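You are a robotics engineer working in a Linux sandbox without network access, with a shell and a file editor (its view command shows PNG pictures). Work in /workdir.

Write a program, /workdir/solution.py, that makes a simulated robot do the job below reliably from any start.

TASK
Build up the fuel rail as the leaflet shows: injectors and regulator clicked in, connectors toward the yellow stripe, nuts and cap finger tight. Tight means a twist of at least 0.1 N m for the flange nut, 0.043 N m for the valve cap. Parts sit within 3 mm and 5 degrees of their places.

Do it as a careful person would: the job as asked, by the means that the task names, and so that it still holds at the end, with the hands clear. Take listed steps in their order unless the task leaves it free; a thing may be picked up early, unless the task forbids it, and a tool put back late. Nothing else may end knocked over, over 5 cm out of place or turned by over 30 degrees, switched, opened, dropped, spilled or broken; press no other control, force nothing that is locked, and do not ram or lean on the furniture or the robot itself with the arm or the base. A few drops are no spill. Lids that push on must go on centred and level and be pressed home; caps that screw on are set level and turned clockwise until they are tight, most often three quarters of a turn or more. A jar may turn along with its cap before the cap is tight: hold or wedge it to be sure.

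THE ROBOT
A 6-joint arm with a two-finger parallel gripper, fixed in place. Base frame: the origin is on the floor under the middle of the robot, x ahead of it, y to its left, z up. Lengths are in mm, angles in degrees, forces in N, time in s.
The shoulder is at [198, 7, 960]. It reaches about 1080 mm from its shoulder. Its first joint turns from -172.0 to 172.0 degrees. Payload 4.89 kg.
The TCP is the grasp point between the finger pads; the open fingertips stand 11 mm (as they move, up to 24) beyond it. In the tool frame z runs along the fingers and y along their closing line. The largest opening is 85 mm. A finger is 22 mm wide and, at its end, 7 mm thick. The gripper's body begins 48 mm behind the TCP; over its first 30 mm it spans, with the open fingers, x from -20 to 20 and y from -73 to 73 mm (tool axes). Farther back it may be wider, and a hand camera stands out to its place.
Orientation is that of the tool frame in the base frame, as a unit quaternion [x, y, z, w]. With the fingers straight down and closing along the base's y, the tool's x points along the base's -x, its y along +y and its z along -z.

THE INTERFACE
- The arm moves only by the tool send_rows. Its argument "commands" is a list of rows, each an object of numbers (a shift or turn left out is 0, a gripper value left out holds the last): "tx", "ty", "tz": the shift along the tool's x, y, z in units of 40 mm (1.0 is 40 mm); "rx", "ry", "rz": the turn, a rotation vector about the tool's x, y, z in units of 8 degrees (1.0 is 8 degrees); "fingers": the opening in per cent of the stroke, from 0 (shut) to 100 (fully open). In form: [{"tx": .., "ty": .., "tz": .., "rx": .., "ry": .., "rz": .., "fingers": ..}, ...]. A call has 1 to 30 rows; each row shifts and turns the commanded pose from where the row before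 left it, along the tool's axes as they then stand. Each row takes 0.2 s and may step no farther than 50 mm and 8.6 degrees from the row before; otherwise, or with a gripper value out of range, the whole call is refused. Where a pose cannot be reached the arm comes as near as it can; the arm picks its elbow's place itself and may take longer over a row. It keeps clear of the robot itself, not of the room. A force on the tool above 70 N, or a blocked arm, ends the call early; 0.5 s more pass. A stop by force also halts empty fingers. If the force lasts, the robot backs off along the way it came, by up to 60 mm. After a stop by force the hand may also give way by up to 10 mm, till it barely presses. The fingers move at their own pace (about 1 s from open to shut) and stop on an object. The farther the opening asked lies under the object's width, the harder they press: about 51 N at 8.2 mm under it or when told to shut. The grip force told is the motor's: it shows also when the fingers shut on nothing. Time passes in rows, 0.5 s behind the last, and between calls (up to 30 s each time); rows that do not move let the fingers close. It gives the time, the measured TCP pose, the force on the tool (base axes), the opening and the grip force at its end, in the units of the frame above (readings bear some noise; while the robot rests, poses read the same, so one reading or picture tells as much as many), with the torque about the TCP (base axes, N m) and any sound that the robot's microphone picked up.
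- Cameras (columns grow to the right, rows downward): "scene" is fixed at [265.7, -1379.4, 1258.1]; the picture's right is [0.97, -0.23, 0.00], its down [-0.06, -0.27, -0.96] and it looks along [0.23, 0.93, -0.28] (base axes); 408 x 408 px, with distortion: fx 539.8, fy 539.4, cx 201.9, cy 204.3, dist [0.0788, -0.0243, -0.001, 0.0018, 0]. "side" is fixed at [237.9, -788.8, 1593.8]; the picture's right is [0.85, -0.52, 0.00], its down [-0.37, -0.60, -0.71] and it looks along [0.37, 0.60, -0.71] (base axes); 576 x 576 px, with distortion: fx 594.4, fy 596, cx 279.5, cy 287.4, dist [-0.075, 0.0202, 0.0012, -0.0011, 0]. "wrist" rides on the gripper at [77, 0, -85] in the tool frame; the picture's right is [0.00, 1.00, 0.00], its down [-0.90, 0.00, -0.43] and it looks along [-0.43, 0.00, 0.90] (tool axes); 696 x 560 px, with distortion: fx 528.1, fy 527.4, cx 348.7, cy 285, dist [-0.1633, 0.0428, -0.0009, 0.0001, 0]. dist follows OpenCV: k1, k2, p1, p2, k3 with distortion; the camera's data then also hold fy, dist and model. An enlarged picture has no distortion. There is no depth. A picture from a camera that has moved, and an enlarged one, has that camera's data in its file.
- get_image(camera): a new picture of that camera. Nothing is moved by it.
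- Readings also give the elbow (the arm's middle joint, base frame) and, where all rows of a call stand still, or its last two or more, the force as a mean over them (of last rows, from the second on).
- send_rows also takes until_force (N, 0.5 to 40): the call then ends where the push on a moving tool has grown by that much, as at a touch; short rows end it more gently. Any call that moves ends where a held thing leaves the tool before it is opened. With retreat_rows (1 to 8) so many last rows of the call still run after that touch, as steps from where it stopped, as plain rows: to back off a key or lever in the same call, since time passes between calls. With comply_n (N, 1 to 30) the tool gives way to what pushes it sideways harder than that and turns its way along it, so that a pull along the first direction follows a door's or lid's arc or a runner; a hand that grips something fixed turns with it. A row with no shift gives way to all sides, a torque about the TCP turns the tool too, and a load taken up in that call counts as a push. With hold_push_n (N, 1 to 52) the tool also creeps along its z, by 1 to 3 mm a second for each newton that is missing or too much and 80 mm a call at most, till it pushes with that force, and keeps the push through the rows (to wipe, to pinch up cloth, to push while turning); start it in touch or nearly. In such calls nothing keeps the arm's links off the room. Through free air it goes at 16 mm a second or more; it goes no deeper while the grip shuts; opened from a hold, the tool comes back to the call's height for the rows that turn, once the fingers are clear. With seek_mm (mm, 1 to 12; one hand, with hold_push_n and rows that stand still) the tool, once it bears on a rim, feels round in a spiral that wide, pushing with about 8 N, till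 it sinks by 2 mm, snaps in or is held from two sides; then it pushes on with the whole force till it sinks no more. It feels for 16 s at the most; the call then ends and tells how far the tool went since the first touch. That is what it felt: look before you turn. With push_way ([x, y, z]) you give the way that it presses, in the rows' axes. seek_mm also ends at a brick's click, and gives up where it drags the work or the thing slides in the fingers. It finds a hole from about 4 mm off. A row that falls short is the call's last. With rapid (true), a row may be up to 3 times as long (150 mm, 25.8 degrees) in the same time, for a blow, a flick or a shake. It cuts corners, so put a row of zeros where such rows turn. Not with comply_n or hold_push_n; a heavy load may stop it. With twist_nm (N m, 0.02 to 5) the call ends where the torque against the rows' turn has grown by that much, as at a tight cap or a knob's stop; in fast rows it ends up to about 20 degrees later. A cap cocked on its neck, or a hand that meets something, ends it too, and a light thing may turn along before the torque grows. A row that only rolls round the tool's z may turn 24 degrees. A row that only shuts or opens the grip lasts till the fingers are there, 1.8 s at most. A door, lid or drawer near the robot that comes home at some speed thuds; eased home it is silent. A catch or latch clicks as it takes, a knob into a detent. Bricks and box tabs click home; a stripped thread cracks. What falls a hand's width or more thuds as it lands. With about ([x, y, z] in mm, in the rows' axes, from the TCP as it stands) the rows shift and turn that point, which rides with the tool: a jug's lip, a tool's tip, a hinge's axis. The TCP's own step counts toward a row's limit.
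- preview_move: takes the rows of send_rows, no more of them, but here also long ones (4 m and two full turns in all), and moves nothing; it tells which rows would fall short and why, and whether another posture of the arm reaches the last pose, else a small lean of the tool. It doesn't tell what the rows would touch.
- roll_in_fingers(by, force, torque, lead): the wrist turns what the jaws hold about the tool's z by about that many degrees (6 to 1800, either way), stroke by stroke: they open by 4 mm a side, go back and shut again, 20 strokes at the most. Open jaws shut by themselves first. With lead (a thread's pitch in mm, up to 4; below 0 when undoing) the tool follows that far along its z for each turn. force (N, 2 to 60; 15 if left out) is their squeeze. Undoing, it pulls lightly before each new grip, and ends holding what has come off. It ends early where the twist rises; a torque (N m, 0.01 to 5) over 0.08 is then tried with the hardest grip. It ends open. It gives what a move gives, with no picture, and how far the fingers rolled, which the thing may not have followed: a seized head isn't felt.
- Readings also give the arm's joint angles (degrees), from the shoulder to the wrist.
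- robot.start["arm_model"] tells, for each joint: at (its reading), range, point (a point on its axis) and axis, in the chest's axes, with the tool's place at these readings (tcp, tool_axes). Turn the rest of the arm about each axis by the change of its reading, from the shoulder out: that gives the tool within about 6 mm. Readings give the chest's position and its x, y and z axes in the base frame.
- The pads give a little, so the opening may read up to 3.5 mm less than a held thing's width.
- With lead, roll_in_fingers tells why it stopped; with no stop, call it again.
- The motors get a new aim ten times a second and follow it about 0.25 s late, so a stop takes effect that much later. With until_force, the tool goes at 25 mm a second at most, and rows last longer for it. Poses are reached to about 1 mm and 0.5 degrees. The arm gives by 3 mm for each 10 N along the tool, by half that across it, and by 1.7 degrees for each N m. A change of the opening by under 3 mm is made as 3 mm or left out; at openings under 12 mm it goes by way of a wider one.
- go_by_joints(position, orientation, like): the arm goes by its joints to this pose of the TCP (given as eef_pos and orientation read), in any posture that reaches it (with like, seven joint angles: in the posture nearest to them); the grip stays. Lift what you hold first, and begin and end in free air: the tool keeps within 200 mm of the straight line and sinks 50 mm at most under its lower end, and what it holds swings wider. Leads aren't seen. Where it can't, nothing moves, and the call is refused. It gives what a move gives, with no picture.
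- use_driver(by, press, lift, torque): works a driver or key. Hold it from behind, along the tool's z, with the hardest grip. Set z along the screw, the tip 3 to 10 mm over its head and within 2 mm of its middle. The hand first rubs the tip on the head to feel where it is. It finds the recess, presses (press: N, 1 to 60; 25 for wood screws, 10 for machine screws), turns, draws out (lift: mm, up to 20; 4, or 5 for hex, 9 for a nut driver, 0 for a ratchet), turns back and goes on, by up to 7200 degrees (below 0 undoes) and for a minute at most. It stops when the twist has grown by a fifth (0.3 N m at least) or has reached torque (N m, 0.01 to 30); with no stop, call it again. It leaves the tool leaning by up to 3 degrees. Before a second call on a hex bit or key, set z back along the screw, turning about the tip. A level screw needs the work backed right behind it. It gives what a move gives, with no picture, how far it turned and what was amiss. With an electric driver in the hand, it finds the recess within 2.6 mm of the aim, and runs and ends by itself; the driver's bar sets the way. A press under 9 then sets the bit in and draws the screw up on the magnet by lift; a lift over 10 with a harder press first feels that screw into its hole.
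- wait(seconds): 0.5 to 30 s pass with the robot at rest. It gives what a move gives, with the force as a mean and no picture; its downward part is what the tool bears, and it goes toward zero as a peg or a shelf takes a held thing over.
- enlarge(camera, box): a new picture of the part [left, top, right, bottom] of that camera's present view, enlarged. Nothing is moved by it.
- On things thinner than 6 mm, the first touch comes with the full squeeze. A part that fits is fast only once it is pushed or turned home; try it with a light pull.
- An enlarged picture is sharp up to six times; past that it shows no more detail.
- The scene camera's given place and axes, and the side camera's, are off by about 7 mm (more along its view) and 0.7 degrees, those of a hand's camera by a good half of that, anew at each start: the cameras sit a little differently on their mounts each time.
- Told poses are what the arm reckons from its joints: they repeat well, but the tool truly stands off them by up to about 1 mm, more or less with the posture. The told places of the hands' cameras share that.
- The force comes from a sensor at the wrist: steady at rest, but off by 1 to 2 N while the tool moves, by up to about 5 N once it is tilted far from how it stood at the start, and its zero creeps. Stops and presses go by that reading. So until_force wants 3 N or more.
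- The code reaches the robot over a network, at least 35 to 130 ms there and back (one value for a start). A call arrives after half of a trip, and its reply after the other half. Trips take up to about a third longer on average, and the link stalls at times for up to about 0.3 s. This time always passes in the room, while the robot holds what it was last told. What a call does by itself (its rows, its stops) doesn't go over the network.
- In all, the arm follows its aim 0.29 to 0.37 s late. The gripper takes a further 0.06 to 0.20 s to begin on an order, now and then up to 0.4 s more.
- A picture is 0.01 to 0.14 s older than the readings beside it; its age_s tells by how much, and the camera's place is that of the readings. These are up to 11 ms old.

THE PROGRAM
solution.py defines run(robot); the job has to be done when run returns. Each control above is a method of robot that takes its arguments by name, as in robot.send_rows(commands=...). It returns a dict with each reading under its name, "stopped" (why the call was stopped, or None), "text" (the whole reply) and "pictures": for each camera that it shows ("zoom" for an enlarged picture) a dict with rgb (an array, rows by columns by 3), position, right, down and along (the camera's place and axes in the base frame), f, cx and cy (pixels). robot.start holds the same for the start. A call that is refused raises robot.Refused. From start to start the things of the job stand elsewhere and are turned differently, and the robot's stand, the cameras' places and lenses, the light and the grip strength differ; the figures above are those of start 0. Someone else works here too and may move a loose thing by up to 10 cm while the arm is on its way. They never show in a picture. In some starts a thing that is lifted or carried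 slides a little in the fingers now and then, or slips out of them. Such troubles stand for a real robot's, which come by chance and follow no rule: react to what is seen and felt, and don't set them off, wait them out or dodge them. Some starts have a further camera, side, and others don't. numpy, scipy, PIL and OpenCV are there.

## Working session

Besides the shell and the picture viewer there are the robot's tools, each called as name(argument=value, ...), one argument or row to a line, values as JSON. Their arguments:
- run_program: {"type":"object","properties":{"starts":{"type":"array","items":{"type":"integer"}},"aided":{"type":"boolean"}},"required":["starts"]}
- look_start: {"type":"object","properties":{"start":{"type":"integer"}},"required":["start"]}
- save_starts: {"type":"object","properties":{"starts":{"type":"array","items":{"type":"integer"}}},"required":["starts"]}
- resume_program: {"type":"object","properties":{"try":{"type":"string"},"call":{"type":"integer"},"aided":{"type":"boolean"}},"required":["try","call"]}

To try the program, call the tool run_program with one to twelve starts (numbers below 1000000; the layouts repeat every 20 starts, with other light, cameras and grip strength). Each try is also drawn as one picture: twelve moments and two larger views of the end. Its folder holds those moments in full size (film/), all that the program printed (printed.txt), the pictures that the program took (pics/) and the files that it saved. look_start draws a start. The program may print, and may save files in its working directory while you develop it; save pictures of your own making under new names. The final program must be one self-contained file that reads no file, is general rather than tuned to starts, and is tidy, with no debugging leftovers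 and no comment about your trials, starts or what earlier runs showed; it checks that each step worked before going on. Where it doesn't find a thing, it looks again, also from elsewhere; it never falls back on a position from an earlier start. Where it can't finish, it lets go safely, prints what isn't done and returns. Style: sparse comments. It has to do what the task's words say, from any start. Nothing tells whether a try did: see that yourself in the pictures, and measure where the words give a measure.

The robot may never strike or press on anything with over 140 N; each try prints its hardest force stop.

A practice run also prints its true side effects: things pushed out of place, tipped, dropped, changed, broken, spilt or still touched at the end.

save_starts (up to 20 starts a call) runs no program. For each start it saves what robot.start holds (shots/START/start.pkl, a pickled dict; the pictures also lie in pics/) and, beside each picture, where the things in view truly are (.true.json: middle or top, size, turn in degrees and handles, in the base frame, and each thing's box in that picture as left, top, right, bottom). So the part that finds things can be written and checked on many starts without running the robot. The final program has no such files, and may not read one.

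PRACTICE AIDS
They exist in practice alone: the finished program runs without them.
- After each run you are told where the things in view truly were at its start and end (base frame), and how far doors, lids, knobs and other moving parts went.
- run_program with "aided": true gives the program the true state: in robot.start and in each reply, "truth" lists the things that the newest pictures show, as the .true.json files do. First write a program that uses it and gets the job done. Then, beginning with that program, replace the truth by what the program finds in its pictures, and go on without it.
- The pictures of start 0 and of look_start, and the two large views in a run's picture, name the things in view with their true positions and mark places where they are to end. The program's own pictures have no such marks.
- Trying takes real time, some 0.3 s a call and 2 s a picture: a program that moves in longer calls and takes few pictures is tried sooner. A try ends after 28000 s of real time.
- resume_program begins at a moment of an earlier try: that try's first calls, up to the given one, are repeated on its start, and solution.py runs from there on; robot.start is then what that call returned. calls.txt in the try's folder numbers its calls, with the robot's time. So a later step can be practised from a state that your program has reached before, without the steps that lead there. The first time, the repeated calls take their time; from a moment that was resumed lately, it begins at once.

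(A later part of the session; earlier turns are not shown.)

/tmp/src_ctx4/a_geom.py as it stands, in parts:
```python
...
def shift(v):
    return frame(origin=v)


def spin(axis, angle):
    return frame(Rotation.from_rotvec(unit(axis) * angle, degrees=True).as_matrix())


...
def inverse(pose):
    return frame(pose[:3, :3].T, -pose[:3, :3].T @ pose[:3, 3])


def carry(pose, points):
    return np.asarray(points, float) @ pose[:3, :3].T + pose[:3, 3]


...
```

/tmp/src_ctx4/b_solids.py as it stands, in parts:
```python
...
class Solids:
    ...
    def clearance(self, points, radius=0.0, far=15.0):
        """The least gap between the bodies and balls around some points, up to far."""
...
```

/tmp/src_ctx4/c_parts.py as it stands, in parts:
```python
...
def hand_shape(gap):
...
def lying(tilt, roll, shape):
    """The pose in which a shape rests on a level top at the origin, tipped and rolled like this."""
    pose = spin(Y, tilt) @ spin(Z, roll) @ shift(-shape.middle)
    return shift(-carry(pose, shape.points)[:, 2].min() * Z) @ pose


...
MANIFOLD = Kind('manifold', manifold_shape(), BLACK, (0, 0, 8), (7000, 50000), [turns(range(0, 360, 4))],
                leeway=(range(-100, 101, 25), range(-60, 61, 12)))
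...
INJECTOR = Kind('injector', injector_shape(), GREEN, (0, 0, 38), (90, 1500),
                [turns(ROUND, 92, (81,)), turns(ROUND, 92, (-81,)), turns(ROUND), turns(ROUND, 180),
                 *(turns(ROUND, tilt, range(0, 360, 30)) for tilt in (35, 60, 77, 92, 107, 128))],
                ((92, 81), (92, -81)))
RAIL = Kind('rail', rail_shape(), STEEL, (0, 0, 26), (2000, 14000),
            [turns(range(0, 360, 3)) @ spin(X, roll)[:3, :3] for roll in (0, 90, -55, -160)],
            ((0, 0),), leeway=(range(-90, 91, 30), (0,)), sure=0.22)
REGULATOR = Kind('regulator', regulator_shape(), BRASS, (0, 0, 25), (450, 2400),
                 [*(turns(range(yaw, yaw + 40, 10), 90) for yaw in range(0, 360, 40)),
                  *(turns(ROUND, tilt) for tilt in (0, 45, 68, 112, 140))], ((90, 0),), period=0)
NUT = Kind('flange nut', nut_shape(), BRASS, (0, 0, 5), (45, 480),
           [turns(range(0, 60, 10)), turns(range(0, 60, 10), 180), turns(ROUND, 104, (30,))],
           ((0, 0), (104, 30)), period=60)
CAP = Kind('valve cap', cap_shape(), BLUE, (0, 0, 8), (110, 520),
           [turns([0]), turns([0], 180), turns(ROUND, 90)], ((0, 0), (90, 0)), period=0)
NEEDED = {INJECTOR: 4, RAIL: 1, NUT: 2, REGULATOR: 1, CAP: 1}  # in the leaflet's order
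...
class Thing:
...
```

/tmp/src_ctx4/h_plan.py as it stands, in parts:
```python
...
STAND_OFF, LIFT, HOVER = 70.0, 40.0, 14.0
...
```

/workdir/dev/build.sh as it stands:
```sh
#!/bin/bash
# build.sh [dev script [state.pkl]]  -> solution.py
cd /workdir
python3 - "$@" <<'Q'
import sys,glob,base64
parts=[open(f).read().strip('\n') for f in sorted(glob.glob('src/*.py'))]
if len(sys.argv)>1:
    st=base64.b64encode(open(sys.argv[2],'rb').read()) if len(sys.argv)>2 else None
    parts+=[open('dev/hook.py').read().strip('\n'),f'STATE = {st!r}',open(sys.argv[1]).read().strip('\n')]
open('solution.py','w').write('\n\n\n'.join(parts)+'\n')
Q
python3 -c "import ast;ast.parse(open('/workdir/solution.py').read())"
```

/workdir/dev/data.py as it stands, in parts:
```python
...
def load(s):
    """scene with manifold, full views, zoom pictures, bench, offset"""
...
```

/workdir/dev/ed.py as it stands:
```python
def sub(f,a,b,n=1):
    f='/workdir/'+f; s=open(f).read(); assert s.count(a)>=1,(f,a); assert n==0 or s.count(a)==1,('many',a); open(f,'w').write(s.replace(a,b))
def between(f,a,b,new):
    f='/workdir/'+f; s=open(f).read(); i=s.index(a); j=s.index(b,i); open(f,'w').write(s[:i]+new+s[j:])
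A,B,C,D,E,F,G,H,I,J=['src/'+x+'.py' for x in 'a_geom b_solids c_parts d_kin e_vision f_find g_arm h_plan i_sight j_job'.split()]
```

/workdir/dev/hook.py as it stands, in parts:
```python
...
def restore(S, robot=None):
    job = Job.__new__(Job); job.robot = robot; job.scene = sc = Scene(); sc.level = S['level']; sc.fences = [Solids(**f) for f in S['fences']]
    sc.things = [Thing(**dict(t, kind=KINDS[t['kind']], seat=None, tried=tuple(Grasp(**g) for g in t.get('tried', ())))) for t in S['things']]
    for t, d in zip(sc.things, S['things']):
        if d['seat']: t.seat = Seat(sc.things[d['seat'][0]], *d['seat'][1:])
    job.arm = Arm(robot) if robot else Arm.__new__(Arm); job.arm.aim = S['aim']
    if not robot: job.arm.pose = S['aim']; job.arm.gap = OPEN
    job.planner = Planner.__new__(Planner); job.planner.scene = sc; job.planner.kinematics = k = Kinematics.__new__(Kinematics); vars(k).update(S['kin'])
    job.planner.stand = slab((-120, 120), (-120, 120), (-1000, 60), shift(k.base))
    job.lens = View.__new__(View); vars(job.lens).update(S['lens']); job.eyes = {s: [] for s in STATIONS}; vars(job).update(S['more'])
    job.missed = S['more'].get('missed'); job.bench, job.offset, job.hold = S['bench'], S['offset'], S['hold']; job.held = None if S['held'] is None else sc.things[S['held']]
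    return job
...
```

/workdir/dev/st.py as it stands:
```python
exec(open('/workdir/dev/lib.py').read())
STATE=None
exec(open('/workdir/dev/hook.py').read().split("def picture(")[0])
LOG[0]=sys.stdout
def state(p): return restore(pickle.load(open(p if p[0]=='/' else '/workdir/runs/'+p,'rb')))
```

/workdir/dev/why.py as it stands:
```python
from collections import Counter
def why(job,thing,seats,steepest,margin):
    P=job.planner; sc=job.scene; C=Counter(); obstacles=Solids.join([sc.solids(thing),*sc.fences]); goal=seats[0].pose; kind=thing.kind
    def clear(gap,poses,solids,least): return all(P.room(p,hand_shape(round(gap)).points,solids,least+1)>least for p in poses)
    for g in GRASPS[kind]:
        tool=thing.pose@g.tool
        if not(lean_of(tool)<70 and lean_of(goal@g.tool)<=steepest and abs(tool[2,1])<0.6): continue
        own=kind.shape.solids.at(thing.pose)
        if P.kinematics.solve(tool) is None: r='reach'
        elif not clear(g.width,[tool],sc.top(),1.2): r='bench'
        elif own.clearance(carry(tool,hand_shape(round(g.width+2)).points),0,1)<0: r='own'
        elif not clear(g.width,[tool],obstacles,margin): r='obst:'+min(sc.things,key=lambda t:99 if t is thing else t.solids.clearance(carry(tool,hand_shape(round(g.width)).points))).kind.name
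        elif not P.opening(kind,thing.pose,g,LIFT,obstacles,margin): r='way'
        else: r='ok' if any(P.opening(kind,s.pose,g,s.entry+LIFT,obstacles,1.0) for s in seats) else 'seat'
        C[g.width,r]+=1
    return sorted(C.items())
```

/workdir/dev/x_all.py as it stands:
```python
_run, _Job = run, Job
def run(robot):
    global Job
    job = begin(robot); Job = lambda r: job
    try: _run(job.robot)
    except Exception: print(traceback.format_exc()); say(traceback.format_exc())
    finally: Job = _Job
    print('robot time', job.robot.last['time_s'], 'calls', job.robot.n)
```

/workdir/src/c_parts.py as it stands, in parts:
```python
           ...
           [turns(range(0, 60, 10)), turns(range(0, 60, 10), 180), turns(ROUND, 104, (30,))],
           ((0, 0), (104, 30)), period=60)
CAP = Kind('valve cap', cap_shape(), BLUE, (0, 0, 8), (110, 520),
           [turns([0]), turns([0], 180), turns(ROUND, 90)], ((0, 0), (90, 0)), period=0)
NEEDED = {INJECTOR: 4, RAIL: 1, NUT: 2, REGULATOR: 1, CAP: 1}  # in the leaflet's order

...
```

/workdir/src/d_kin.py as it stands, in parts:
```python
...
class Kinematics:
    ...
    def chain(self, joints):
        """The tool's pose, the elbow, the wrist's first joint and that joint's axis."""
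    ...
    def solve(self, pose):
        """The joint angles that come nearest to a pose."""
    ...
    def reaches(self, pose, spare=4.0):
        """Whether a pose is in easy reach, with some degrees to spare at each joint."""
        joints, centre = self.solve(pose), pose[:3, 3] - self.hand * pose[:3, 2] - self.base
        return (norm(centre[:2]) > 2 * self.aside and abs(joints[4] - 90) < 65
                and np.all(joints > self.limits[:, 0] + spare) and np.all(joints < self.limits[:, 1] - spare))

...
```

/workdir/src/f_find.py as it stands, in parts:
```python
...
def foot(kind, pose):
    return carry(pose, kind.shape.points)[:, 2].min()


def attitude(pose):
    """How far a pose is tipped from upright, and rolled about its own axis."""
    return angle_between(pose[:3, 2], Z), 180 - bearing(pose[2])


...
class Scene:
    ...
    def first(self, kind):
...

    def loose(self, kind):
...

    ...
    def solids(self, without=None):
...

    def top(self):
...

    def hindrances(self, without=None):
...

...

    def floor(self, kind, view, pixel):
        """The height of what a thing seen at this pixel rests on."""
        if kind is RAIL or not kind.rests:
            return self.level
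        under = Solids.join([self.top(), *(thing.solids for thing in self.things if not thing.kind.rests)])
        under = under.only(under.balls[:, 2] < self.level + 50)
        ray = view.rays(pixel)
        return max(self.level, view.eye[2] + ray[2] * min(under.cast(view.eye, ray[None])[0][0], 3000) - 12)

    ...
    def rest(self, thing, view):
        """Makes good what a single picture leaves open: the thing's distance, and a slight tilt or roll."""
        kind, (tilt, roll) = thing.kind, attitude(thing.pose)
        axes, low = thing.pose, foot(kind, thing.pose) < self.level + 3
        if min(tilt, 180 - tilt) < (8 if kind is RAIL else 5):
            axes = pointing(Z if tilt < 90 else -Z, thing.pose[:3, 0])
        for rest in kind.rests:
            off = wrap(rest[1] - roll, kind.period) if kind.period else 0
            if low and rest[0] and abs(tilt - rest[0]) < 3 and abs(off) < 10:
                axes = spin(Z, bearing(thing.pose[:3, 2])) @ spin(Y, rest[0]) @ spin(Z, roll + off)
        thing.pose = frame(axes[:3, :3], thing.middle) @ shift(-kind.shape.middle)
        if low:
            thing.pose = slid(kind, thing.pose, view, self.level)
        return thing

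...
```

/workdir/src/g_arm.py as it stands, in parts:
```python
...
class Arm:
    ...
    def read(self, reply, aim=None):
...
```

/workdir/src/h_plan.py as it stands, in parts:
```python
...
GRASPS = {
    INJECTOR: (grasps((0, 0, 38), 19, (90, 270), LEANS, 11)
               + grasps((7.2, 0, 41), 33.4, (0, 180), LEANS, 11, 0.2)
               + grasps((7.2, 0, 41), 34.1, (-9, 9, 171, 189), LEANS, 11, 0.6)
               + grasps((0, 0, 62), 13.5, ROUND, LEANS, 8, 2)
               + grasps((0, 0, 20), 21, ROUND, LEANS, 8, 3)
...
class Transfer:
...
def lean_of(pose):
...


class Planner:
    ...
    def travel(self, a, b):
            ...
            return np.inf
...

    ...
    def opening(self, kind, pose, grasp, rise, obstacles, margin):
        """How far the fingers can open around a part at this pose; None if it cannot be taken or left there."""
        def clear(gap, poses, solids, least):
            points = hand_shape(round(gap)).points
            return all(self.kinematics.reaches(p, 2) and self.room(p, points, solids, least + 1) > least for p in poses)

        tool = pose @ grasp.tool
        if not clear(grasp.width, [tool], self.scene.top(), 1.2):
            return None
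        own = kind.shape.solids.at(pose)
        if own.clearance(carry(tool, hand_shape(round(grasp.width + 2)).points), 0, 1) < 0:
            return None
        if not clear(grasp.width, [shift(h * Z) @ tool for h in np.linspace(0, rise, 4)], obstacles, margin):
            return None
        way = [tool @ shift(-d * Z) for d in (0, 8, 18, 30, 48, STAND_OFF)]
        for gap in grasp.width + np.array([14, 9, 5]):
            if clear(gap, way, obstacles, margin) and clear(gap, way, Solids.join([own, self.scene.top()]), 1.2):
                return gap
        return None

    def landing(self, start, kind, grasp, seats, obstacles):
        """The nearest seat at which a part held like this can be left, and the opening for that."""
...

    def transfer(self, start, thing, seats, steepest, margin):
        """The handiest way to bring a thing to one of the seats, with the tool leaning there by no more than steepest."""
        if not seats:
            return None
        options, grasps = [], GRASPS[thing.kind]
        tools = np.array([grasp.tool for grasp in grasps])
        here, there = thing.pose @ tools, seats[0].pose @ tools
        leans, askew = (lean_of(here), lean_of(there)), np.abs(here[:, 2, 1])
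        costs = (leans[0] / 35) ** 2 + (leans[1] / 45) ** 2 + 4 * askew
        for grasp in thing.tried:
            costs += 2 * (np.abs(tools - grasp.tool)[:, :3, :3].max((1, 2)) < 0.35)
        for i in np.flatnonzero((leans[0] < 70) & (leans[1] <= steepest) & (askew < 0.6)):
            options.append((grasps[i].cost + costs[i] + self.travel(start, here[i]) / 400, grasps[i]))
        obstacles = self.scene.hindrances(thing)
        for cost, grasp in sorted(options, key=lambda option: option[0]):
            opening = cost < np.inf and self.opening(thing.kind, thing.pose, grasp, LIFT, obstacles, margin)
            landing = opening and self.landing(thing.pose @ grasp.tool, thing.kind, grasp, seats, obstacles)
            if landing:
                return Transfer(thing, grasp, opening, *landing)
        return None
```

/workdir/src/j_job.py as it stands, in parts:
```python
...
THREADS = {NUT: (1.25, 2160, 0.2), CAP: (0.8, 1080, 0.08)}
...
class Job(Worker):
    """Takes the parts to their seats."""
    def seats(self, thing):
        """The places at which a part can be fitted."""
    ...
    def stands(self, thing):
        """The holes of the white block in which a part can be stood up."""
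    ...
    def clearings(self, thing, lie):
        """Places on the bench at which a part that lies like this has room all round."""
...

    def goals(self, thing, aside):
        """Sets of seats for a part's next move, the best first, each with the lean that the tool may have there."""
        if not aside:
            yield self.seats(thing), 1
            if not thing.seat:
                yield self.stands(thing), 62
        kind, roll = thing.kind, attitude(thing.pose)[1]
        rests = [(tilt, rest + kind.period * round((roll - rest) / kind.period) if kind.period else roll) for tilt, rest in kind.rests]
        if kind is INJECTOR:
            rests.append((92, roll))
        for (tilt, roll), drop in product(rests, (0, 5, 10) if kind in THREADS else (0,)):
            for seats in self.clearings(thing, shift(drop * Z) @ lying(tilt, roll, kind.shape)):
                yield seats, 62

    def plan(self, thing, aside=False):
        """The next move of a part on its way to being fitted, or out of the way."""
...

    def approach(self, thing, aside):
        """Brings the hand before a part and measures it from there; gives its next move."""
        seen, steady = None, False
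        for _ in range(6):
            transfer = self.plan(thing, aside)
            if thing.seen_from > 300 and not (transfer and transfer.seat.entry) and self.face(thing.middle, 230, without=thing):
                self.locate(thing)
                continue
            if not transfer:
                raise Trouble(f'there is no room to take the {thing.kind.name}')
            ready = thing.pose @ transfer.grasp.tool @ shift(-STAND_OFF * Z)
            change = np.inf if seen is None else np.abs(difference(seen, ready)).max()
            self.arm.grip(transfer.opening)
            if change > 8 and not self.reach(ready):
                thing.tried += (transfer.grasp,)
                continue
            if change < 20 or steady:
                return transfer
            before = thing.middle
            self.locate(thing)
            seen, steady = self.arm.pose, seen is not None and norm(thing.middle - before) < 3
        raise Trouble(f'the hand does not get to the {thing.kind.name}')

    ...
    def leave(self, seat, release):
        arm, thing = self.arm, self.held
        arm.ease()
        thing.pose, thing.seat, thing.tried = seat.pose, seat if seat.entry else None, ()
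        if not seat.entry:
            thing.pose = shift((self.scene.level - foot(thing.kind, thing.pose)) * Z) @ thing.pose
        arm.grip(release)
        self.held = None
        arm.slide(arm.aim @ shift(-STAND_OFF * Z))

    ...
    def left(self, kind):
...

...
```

```bash
cd /workdir && python3 - <<'E'
exec(open('dev/ed.py').read())
sub(J,"""            thing.pose = shift((self.scene.level - foot(thing.kind, thing.pose)) * Z) @ thing.pose
""","""            thing.pose = shift(np.clip(self.scene.level - foot(thing.kind, thing.pose), -12, 0) * Z) @ thing.pose
""")
sub('dev/why.py',"P.kinematics.solve(tool) is None","not P.kinematics.reaches(tool)")
sub('dev/hook.py',"vars(k).update(S['kin'])","vars(k).update(S['kin']); k.limits = np.array(k.limits, float); k.limits[2] = 18, 154")
sub('dev/hook.py',"    if not robot: job.arm.pose","    if not robot: job.arm.tare = 0; job.arm.pose")
E
cat > dev/t_chain.py <<'E'
"""t_chain.py kind N : drop a part at random near things and follow the chain of plans to its seat"""
exec(open('/workdir/dev/st.py').read())
import glob,re,multiprocessing as mp,time
kind={'inj':INJECTOR,'reg':REGULATOR,'nut':NUT,'cap':CAP,'rail':RAIL}[sys.argv[1]]; N=int(sys.argv[2])
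ATT={INJECTOR:[(92,81),(92,-81)],REGULATOR:[(90,0)],NUT:[(0,0),(180,0),(104,30)],CAP:[(0,0),(180,0),(90,0)],RAIL:[(0,0)]}[kind]
def states():
    out=[]
    for d in sorted(glob.glob('/workdir/runs/0[12][0-9]_start*')):
        if int(d.split('/')[-1][:3])<18: continue
        for f in sorted(glob.glob(d+'/state_*.pkl'),key=lambda f:int(re.findall(r'(\d+)\.pkl',f)[0])):
            S=pickle.load(open(f,'rb')); left=[k for k in NEEDED if sum(t['fitted'] for t in S['things'] if t['kind']==k.name)<NEEDED[k]]
            if left and left[0] is kind and S['held'] is None and any(t['kind']==kind.name and not t['fitted'] for t in S['things']): out.append(f); break
    return out
SS=states()
def one(i):
    rng=np.random.default_rng(i); f=SS[i%len(SS)]; job=state(f); sc=job.scene; th=sc.loose(kind)[0]; M=sc.first(MANIFOLD).pose
    att=ATT[(i//len(SS))%len(ATT)]; others=sc.solids(th)
    while True:
        pose=M@shift([rng.uniform(-430,430),rng.uniform(-170,150),0])@spin(Z,rng.uniform(0,360))@lying(att[0],att[1] if kind.period else rng.uniform(0,360),kind.shape)
        c=others.clearance(carry(pose,kind.shape.points),0,60)
        if 0<c<(12 if i%2 else 61): break
    th.pose,th.seat,th.tried=pose,None,(); m=carry(inverse(M),th.middle).round(); t0=time.process_time(); chain=[]
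    for step in range(6):
        t=Job.plan.__wrapped__(job,th) if hasattr(Job.plan,'__wrapped__') else job.plan(th)
        if not t: return i,f[14:],att,m,round(c,1),chain,'NONE',time.process_time()-t0
        chain.append((t.grasp.width,round(float(lean_of(th.pose@t.grasp.tool))),round(float(lean_of(t.seat.pose@t.grasp.tool))),round(foot(kind,t.seat.pose)-sc.level)))
        if t.seat.final: return i,f[14:],att,m,round(c,1),chain,'ok',time.process_time()-t0
        job.arm.aim=t.seat.pose@t.grasp.tool@shift(-70*Z); th.pose=t.seat.pose; th.seat=t.seat if t.seat.entry else None
        if not t.seat.entry: th.pose=shift((sc.level-foot(kind,th.pose))*Z)@th.pose
    return i,f[14:],att,m,round(c,1),chain,'LOOP',time.process_time()-t0
if __name__=='__main__':
    from collections import Counter
    with mp.Pool(int(os.cpu_count())) as p: R=p.map(one,range(N),1)
    print(len(SS),'states',sorted(Counter((r[2],r[6],len(r[5])) for r in R).items()),'time max %.1f mean %.1f'%(max(r[7] for r in R),np.mean([r[7] for r in R])))
    for r in R:
        if r[6]!='ok' or len(sys.argv)>3: print(*r[:7],'%.0fs'%r[7])
E
nproc; export OMP_NUM_THREADS=1 OPENBLAS_NUM_THREADS=1; time python3 dev/t_chain.py cap 42 v 2>&1 | cut -c1-200
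```

```text
2
8 states [(((0, 0), 'ok', 1), 15), (((0, 0), 'ok', 2), 1), (((90, 0), 'ok', 2), 5), (((90, 0), 'ok', 3), 3), (((90, 0), 'ok', 4), 2), (((180, 0), 'NONE', 0), 6), (((180, 0), 'ok', 3), 10)] time max 15
0 018_start0/state_350.pkl (0, 0) [118. -84.   8.] 14.1 [(15.7, 0, 0, 134)] ok 0s
1 019_start2/state_341.pkl (0, 0) [106.  79.   8.] 9.1 [(15.7, 0, 0, 134)] ok 0s
2 019_start5/state_320.pkl (0, 0) [-205.  -74.    8.] 22.6 [(15.7, 0, 0, 134)] ok 0s
3 020_start10/state_469.pkl (0, 0) [-186.   38.    8.] 3.1 [(15.7, 0, 0, 135)] ok 0s
4 020_start4/state_463.pkl (0, 0) [381.  -6.   8.] 51.6 [(15.7, 0, 0, 135)] ok 0s
5 020_start6/state_363.pkl (0, 0) [262.  89.   8.] 0.8 [(15.7, 0, 0, 134)] ok 1s
6 020_start7/state_365.pkl (0, 0) [419.  32.   8.] 60.0 [(15.7, 0, 0, 134)] ok 0s
7 020_start9/state_349.pkl (0, 0) [330.  35.   8.] 0.4 [(15.7, 0, 0, 134)] ok 0s
8 018_start0/state_350.pkl (180, 0) [-149.  146.    8.] 60.0 [(15.7, 30, 60, 11), (15.7, 60, 30, 6), (15.7, 0, 0, 134)] ok 91s
9 019_start2/state_341.pkl (180, 0) [-189.   80.    8.] 11.6 [(15.7, 45, 45, 5), (15.7, 45, 45, 5), (15.7, 0, 0, 134)] ok 62s
10 019_start5/state_320.pkl (180, 0) [ 392. -104.    8.] 60.0 [(15.7, 30, 60, 10), (15.7, 45, 45, 5), (15.7, 0, 0, 134)] ok 160s
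11 020_start10/state_469.pkl (180, 0) [-306.  -28.    8.] 1.4 [] NONE 9s
12 020_start4/state_463.pkl (180, 0) [-214.  133.    8.] 60.0 [(15.7, 45, 45, 6), (15.7, 30, 60, 6), (15.7, 0, 0, 135)] ok 26s
13 020_start6/state_363.pkl (180, 0) [191.   7.   8.] 8.7 [] NONE 11s
14 020_start7/state_365.pkl (180, 0) [285. -54.   8.] 60.0 [(15.7, 45, 45, 6), (15.7, 30, 60, 6), (15.7, 0, 0, 134)] ok 88s
15 020_start9/state_349.pkl (180, 0) [227.  81.   8.] 5.3 [] NONE 9s
16 018_start0/state_350.pkl (90, 0) [ 104. -163.    8.] 60.0 [(15.7, 60, 30, 6), (15.7, 0, 0, 134)] ok 29s
17 019_start2/state_341.pkl (90, 0) [-288.  -22.    8.] 3.6 [(15.7, 30, 60, 10), (15.7, 0, 0, 134)] ok 20s
18 019_start5/state_320.pkl (90, 0) [404.  10.   8.] 60.0 [(15.7, 45, 45, 5), (15.7, 0, 0, 134)] ok 21s
19 020_start10/state_469.pkl (90, 0) [238.   3.   8.] 7.3 [(16, 1, 1, 1), (15.7, 1, 1, 1), (15.7, 30, 60, 6), (15.7, 0, 0, 135)] ok 28s
20 020_start4/state_463.pkl (90, 0) [-189.  -22.    8.] 3.9 [(15.7, 22, 22, 1), (15.7, 31, 60, 6), (15.7, 0, 0, 135)] ok 13s
21 020_start6/state_363.pkl (90, 0) [192. -11.   8.] 7.9 [(15.7, 15, 15, 0), (15.7, 3, 3, 0), (15.7, 45, 45, 5), (15.7, 0, 0, 134)] ok 33s
22 020_start7/state_365.pkl (90, 0) [-115. -106.    8.] 34.3 [(15.7, 32, 60, 11), (15.7, 0, 0, 134)] ok 13s
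23 020_start9/state_349.pkl (90, 0) [186. -19.   8.] 1.2 [(15.7, 30, 30, 1), (15.7, 30, 60, 11), (15.7, 0, 0, 134)] ok 23s
24 018_start0/state_350.pkl (0, 0) [209.  93.   8.] 22.7 [(15.7, 0, 0, 134)] ok 0s
25 019_start2/state_341.pkl (0, 0) [-126.   81.    8.] 11.9 [(15.7, 0, 0, 134)] ok 0s
26 019_start5/state_320.pkl (0, 0) [ -7. -95.   8.] 25.6 [(15.7, 0, 0, 134)] ok 0s
27 020_start10/state_469.pkl (0, 0) [170. -70.   8.] 0.0 [(15.7, 0, 0, 135)] ok 1s
28 020_start4/state_463.pkl (0, 0) [303. 113.   8.] 24.5 [(15.7, 15, 15, 1), (15.7, 0, 0, 135)] ok 1s
29 020_start6/state_363.pkl (0, 0) [-185.   73.    8.] 6.0 [(15.7, 0, 0, 134)] ok 0s
30 020_start7/state_365.pkl (0, 0) [-227.  -33.    8.] 44.7 [(15.7, 0, 0, 134)] ok 0s
31 020_start9/state_349.pkl (0, 0) [-185.  -73.    8.] 6.1 [(15.7, 0, 0, 134)] ok 0s
32 018_start0/state_350.pkl (180, 0) [160. 141.   8.] 60.0 [(15.7, 30, 60, 11), (15.7, 60, 30, 6), (15.7, 0, 0, 134)] ok 52s
33 019_start2/state_341.pkl (180, 0) [166.  75.   8.] 5.1 [] NONE 17s
34 019_start5/state_320.pkl (180, 0) [-427.  109.    8.] 46.3 [(15.7, 30, 60, 10), (15.7, 45, 45, 5), (15.7, 0, 0, 134)] ok 106s
35 020_start10/state_469.pkl (180, 0) [-187.  -15.    8.] 4.7 [] NONE 10s
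36 020_start4/state_463.pkl (180, 0) [-275.  -43.    8.] 23.3 [(15.7, 45, 45, 6), (15.7, 30, 60, 6), (15.7, 0, 0, 135)] ok 47s
37 020_start6/state_363.pkl (180, 0) [-187.   56.    8.] 4.4 [(15.7, 45, 45, 10), (15.7, 30, 60, 10), (15.7, 0, 0, 134)] ok 101s
38 020_start7/state_365.pkl (180, 0) [-12. -90.   8.] 20.6 [(15.7, 45, 45, 6), (15.7, 60, 30, 1), (15.7, 0, 0, 134)] ok 52s
39 020_start9/state_349.pkl (180, 0) [238.  87.   8.] 1.8 [] NONE 17s
40 018_start0/state_350.pkl (90, 0) [198.  52.   8.] 10.4 [(15.7, 60, 30, 6), (15.7, 0, 0, 134)] ok 30s
41 019_start2/state_341.pkl (90, 0) [-191.   17.    8.] 7.6 [(16, 17, 17, 0), (15.7, 45, 45, 5), (15.7, 0, 0, 134)] ok 34s
real	9m26.261s
user	18m25.801s
sys	0m0.229s
```

```bash
cd /workdir && python3 - <<'E'
exec(open('dev/ed.py').read())
between(H,"    def transfer(","XXXX" if False else "        obstacles = self.scene.hindrances(thing)",'''    def transfer(self, start, thing, seats, steepest, margin):
        """The handiest way to bring a thing to one of the seats, with the tool leaning there by no more than steepest."""
        if not seats:
            return None
        options, grasps = [], GRASPS[thing.kind]
        tools = np.array([grasp.tool for grasp in grasps])
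        here, there = thing.pose @ tools, seats[0].pose @ tools
        leans, askew = (lean_of(here), lean_of(there)), np.abs(here[:, 2, 1])
        costs = (leans[0] / 35) ** 2 + (leans[1] / 45) ** 2 + 4 * askew
        for grasp in thing.tried:
            costs += 2 * (np.abs(tools - grasp.tool)[:, :3, :3].max((1, 2)) < 0.35)
        for i in np.flatnonzero((leans[0] < 70) & (leans[1] <= steepest) & (askew < 0.6)):
            corners = hand_shape(round(grasps[i].width)).points
            if all((corners @ tool[2, :3]).min() + tool[2, 3] > self.scene.level + 1.2 for tool in (here[i], there[i])):
                options.append((grasps[i].cost + costs[i] + self.travel(start, here[i]) / 400, grasps[i]))
''')
sub(H,"""        if not clear(grasp.width, [tool], self.scene.top(), 1.2):
            return None
        own = kind""","""        own = kind""")
sub(H,"corners = hand_shape(round(grasps[i].width)).points\n            if all((corners @","hand = hand_shape(round(grasps[i].width)).points\n            if all((hand @")
sub(C,"((0, 0), (104, 30)), period=60)","((0, 0), (104, 30), (180, 0)), period=60)")
sub(C,"((0, 0), (90, 0)), period=0)\nNEEDED","((0, 0), (90, 0), (180, 0)), period=0)\nNEEDED")
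sub(F,"if low and rest[0] and abs(tilt","if low and rest[0] % 180 and abs(tilt")
E
sed -n '/def opening/,$p' src/h_plan.py; export OMP_NUM_THREADS=1 OPENBLAS_NUM_THREADS=1; time timeout 500 python3 dev/t_chain.py cap 42 2>&1 | cut -c1-400
```

```text
    def opening(self, kind, pose, grasp, rise, obstacles, margin):
        """How far the fingers can open around a part at this pose; None if it cannot be taken or left there."""
        def clear(gap, poses, solids, least):
            points = hand_shape(round(gap)).points
            return all(self.kinematics.reaches(p, 2) and self.room(p, points, solids, least + 1) > least for p in poses)

        tool = pose @ grasp.tool
        own = kind.shape.solids.at(pose)
        if own.clearance(carry(tool, hand_shape(round(grasp.width + 2)).points), 0, 1) < 0:
            return None
        if not clear(grasp.width, [shift(h * Z) @ tool for h in np.linspace(0, rise, 4)], obstacles, margin):
            return None
        way = [tool @ shift(-d * Z) for d in (0, 8, 18, 30, 48, STAND_OFF)]
        for gap in grasp.width + np.array([14, 9, 5]):
            if clear(gap, way, obstacles, margin) and clear(gap, way, Solids.join([own, self.scene.top()]), 1.2):
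                return gap
        return None

    def landing(self, start, kind, grasp, seats, obstacles):
        """The nearest seat at which a part held like this can be left, and the opening for that."""
        ways = [(self.travel(start, seat.pose @ grasp.tool), seat) for seat in seats]
        for _, seat in sorted((way for way in ways if way[0] < np.inf), key=lambda way: way[0]):
            release = self.opening(kind, seat.pose, grasp, seat.entry + LIFT, obstacles, 1.0)
            if release:
                return seat, release
        return None

    def transfer(self, start, thing, seats, steepest, margin):
        """The handiest way to bring a thing to one of the seats, with the tool leaning there by no more than steepest."""
        if not seats:
            return None
        options, grasps = [], GRASPS[thing.kind]
        tools = np.array([grasp.tool for grasp in grasps])
        here, there = thing.pose @ tools, seats[0].pose @ tools
        leans, askew = (lean_of(here), lean_of(there)), np.abs(here[:, 2, 1])
        costs = (leans[0] / 35) ** 2 + (leans[1] / 45) ** 2 + 4 * askew
        for grasp in thing.tried:
            costs += 2 * (np.abs(tools - grasp.tool)[:, :3, :3].max((1, 2)) < 0.35)
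        for i in np.flatnonzero((leans[0] < 70) & (leans[1] <= steepest) & (askew < 0.6)):
            hand = hand_shape(round(grasps[i].width)).points
            if all((hand @ tool[2, :3]).min() + tool[2, 3] > self.scene.level + 1.2 for tool in (here[i], there[i])):
                options.append((grasps[i].cost + costs[i] + self.travel(start, here[i]) / 400, grasps[i]))
        obstacles = self.scene.hindrances(thing)
        for cost, grasp in sorted(options, key=lambda option: option[0]):
            opening = cost < np.inf and self.opening(thing.kind, thing.pose, grasp, LIFT, obstacles, margin)
            landing = opening and self.landing(thing.pose @ grasp.tool, thing.kind, grasp, seats, obstacles)
            if landing:
                return Transfer(thing, grasp, opening, *landing)
        return None
8 states [(((0, 0), 'ok', 1), 15), (((0, 0), 'ok', 2), 1), (((90, 0), 'ok', 2), 5), (((90, 0), 'ok', 3), 3), (((90, 0), 'ok', 4), 2), (((180, 0), 'LOOP', 6), 1), (((180, 0), 'ok', 3), 10), (((180, 0), 'ok', 4), 5)] time max 8.6 mean 2.0
39 020_start9/state_349.pkl (180, 0) [238.  87.   8.] 1.8 [(15.7, 0, 0, 1), (15.7, 45, 45, 6), (15.7, 1, 1, 1), (15.7, 1, 1, 1), (15.7, 1, 1, 1), (15.7, 1, 1, 1)] LOOP 9s
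real	0m46.469s
user	1m26.821s
sys	0m0.115s
```

```bash
cd /workdir && python3 - <<'E'
exec(open('dev/ed.py').read())
between(H,"    def landing(","        options, grasps = [], GRASPS",'''    def landings(self, start, kind, grasp, seats, obstacles):
        """The seats at which a part held like this can be left, the nearest first, each with the opening for that."""
        ways = [(self.travel(start, seat.pose @ grasp.tool), seat) for seat in seats]
        for _, seat in sorted((way for way in ways if way[0] < np.inf), key=lambda way: way[0]):
            release = self.opening(kind, seat.pose, grasp, seat.entry + LIFT, obstacles, 1.0)
            if release:
                yield seat, release

    def transfers(self, start, thing, seats, steepest, margin):
        """The ways to bring a thing to a seat, the handiest first, with the tool leaning there by no more than steepest."""
''')
sub(H,"""            landing = opening and self.landing(thing.pose @ grasp.tool, thing.kind, grasp, seats, obstacles)
            if landing:
                return Transfer(thing, grasp, opening, *landing)
        return None
""","""            for landing in self.landings(thing.pose @ grasp.tool, thing.kind, grasp, seats, obstacles) if opening else ():
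                yield Transfer(thing, grasp, opening, *landing)
""")
between(J,"    def goals(","    def approach(",'''    def goals(self, thing, aside, upright):
        """Sets of seats for a part's next move, the best first, each with the lean that the tool may have there."""
        kind, roll = thing.kind, attitude(thing.pose)[1]
        if not aside:
            yield self.seats(thing), 1
            if not thing.seat:
                yield self.stands(thing), 62
        rests = [(tilt, rest + kind.period * round((roll - rest) / kind.period) if kind.period else roll) for tilt, rest in kind.rests]
        if kind is INJECTOR:
            rests.append((92, roll))
        for (tilt, roll), drop in product(rests, (0, 5, 10) if kind in THREADS else (0,)):
            if tilt < upright - 10:
                for seats in self.clearings(thing, shift(drop * Z) @ lying(tilt, roll, kind.shape)):
                    yield seats, 62

    def moves(self, thing, aside=False, upright=360):
        """A part's possible moves, the best first; those to the bench leave it more upright than this tilt."""
        for seats, steepest in self.goals(thing, aside, upright):
            for margin in (3, 1) if seats else ():
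                yield from self.planner.transfers(self.arm.aim, thing, seats, steepest, margin)

    def plan(self, thing, aside=False):
        """The next move of a part on its way to being fitted, or out of the way; if possible one that leads further."""
        first = None
        for transfer in islice(self.moves(thing, aside), 0, 60, 5):
            there = Thing(thing.kind, self.scene.grounded(thing.kind, transfer.seat.pose))
            if aside or transfer.seat.entry or any(self.moves(there, upright=attitude(there.pose)[0])):
                return transfer
            first = first or transfer
        return first

''')
sub(J,"""            thing.pose = shift(np.clip(self.scene.level - foot(thing.kind, thing.pose), -12, 0) * Z) @ thing.pose
""","""            thing.pose = self.scene.grounded(thing.kind, thing.pose)
""")
sub(F,"""    def floor(self""",'''    def grounded(self, kind, pose):
        """Where a thing comes to rest that is let go just above the bench."""
        return shift(np.clip(self.level - foot(kind, pose), -12, 0) * Z) @ pose

    def floor(self''')
E
export OMP_NUM_THREADS=1 OPENBLAS_NUM_THREADS=1; for k in cap nut; do timeout 280 python3 dev/t_chain.py $k 60 2>&1 | cut -c1-400; done
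```

```text
8 states [(((0, 0), 'ok', 1), 23), (((0, 0), 'ok', 2), 1), (((90, 0), 'ok', 2), 9), (((90, 0), 'ok', 3), 7), (((180, 0), 'NONE', 0), 1), (((180, 0), 'ok', 3), 12), (((180, 0), 'ok', 4), 7)] time max 25.2 mean 2.7
57 019_start2/state_341.pkl (180, 0) [308.  70.   8.] 0.5 [] NONE 25s
8 states [(((0, 0), 'NONE', 0), 2), (((0, 0), 'ok', 1), 20), (((0, 0), 'ok', 2), 2), (((104, 30), 'ok', 2), 5), (((104, 30), 'ok', 3), 11), (((180, 0), 'ok', 3), 13), (((180, 0), 'ok', 4), 7)] time max 20.1 mean 3.9
31 020_start9/state_240.pkl (0, 0) [201.  45.   5.] 1.8 [] NONE 20s
49 019_start2/state_232.pkl (0, 0) [155. 100.   5.] 1.5 [] NONE 18s
```

```bash
cd /workdir && export OMP_NUM_THREADS=1 OPENBLAS_NUM_THREADS=1; for k in inj reg; do timeout 280 python3 dev/t_chain.py $k 100 2>&1 | cut -c1-400; done
```

```text
12 states [(((92, -81), 'ok', 2), 38), (((92, -81), 'ok', 3), 10), (((92, 81), 'ok', 2), 38), (((92, 81), 'ok', 3), 14)] time max 8.1 mean 0.9
8 states [(((90, 0), 'ok', 2), 77), (((90, 0), 'ok', 3), 23)] time max 2.3 mean 0.6
```

```bash
cd /workdir
dev/build.sh dev/x_all.py && python3 -c "
import importlib.util as u; s=u.spec_from_file_location('s','/workdir/solution.py'); m=u.module_from_spec(s); import sys; sys.modules['s']=m; s.loader.exec_module(m); print('ok')"; python3 -m pyflakes solution.py 2>/dev/null | head
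```

```text
ok
```

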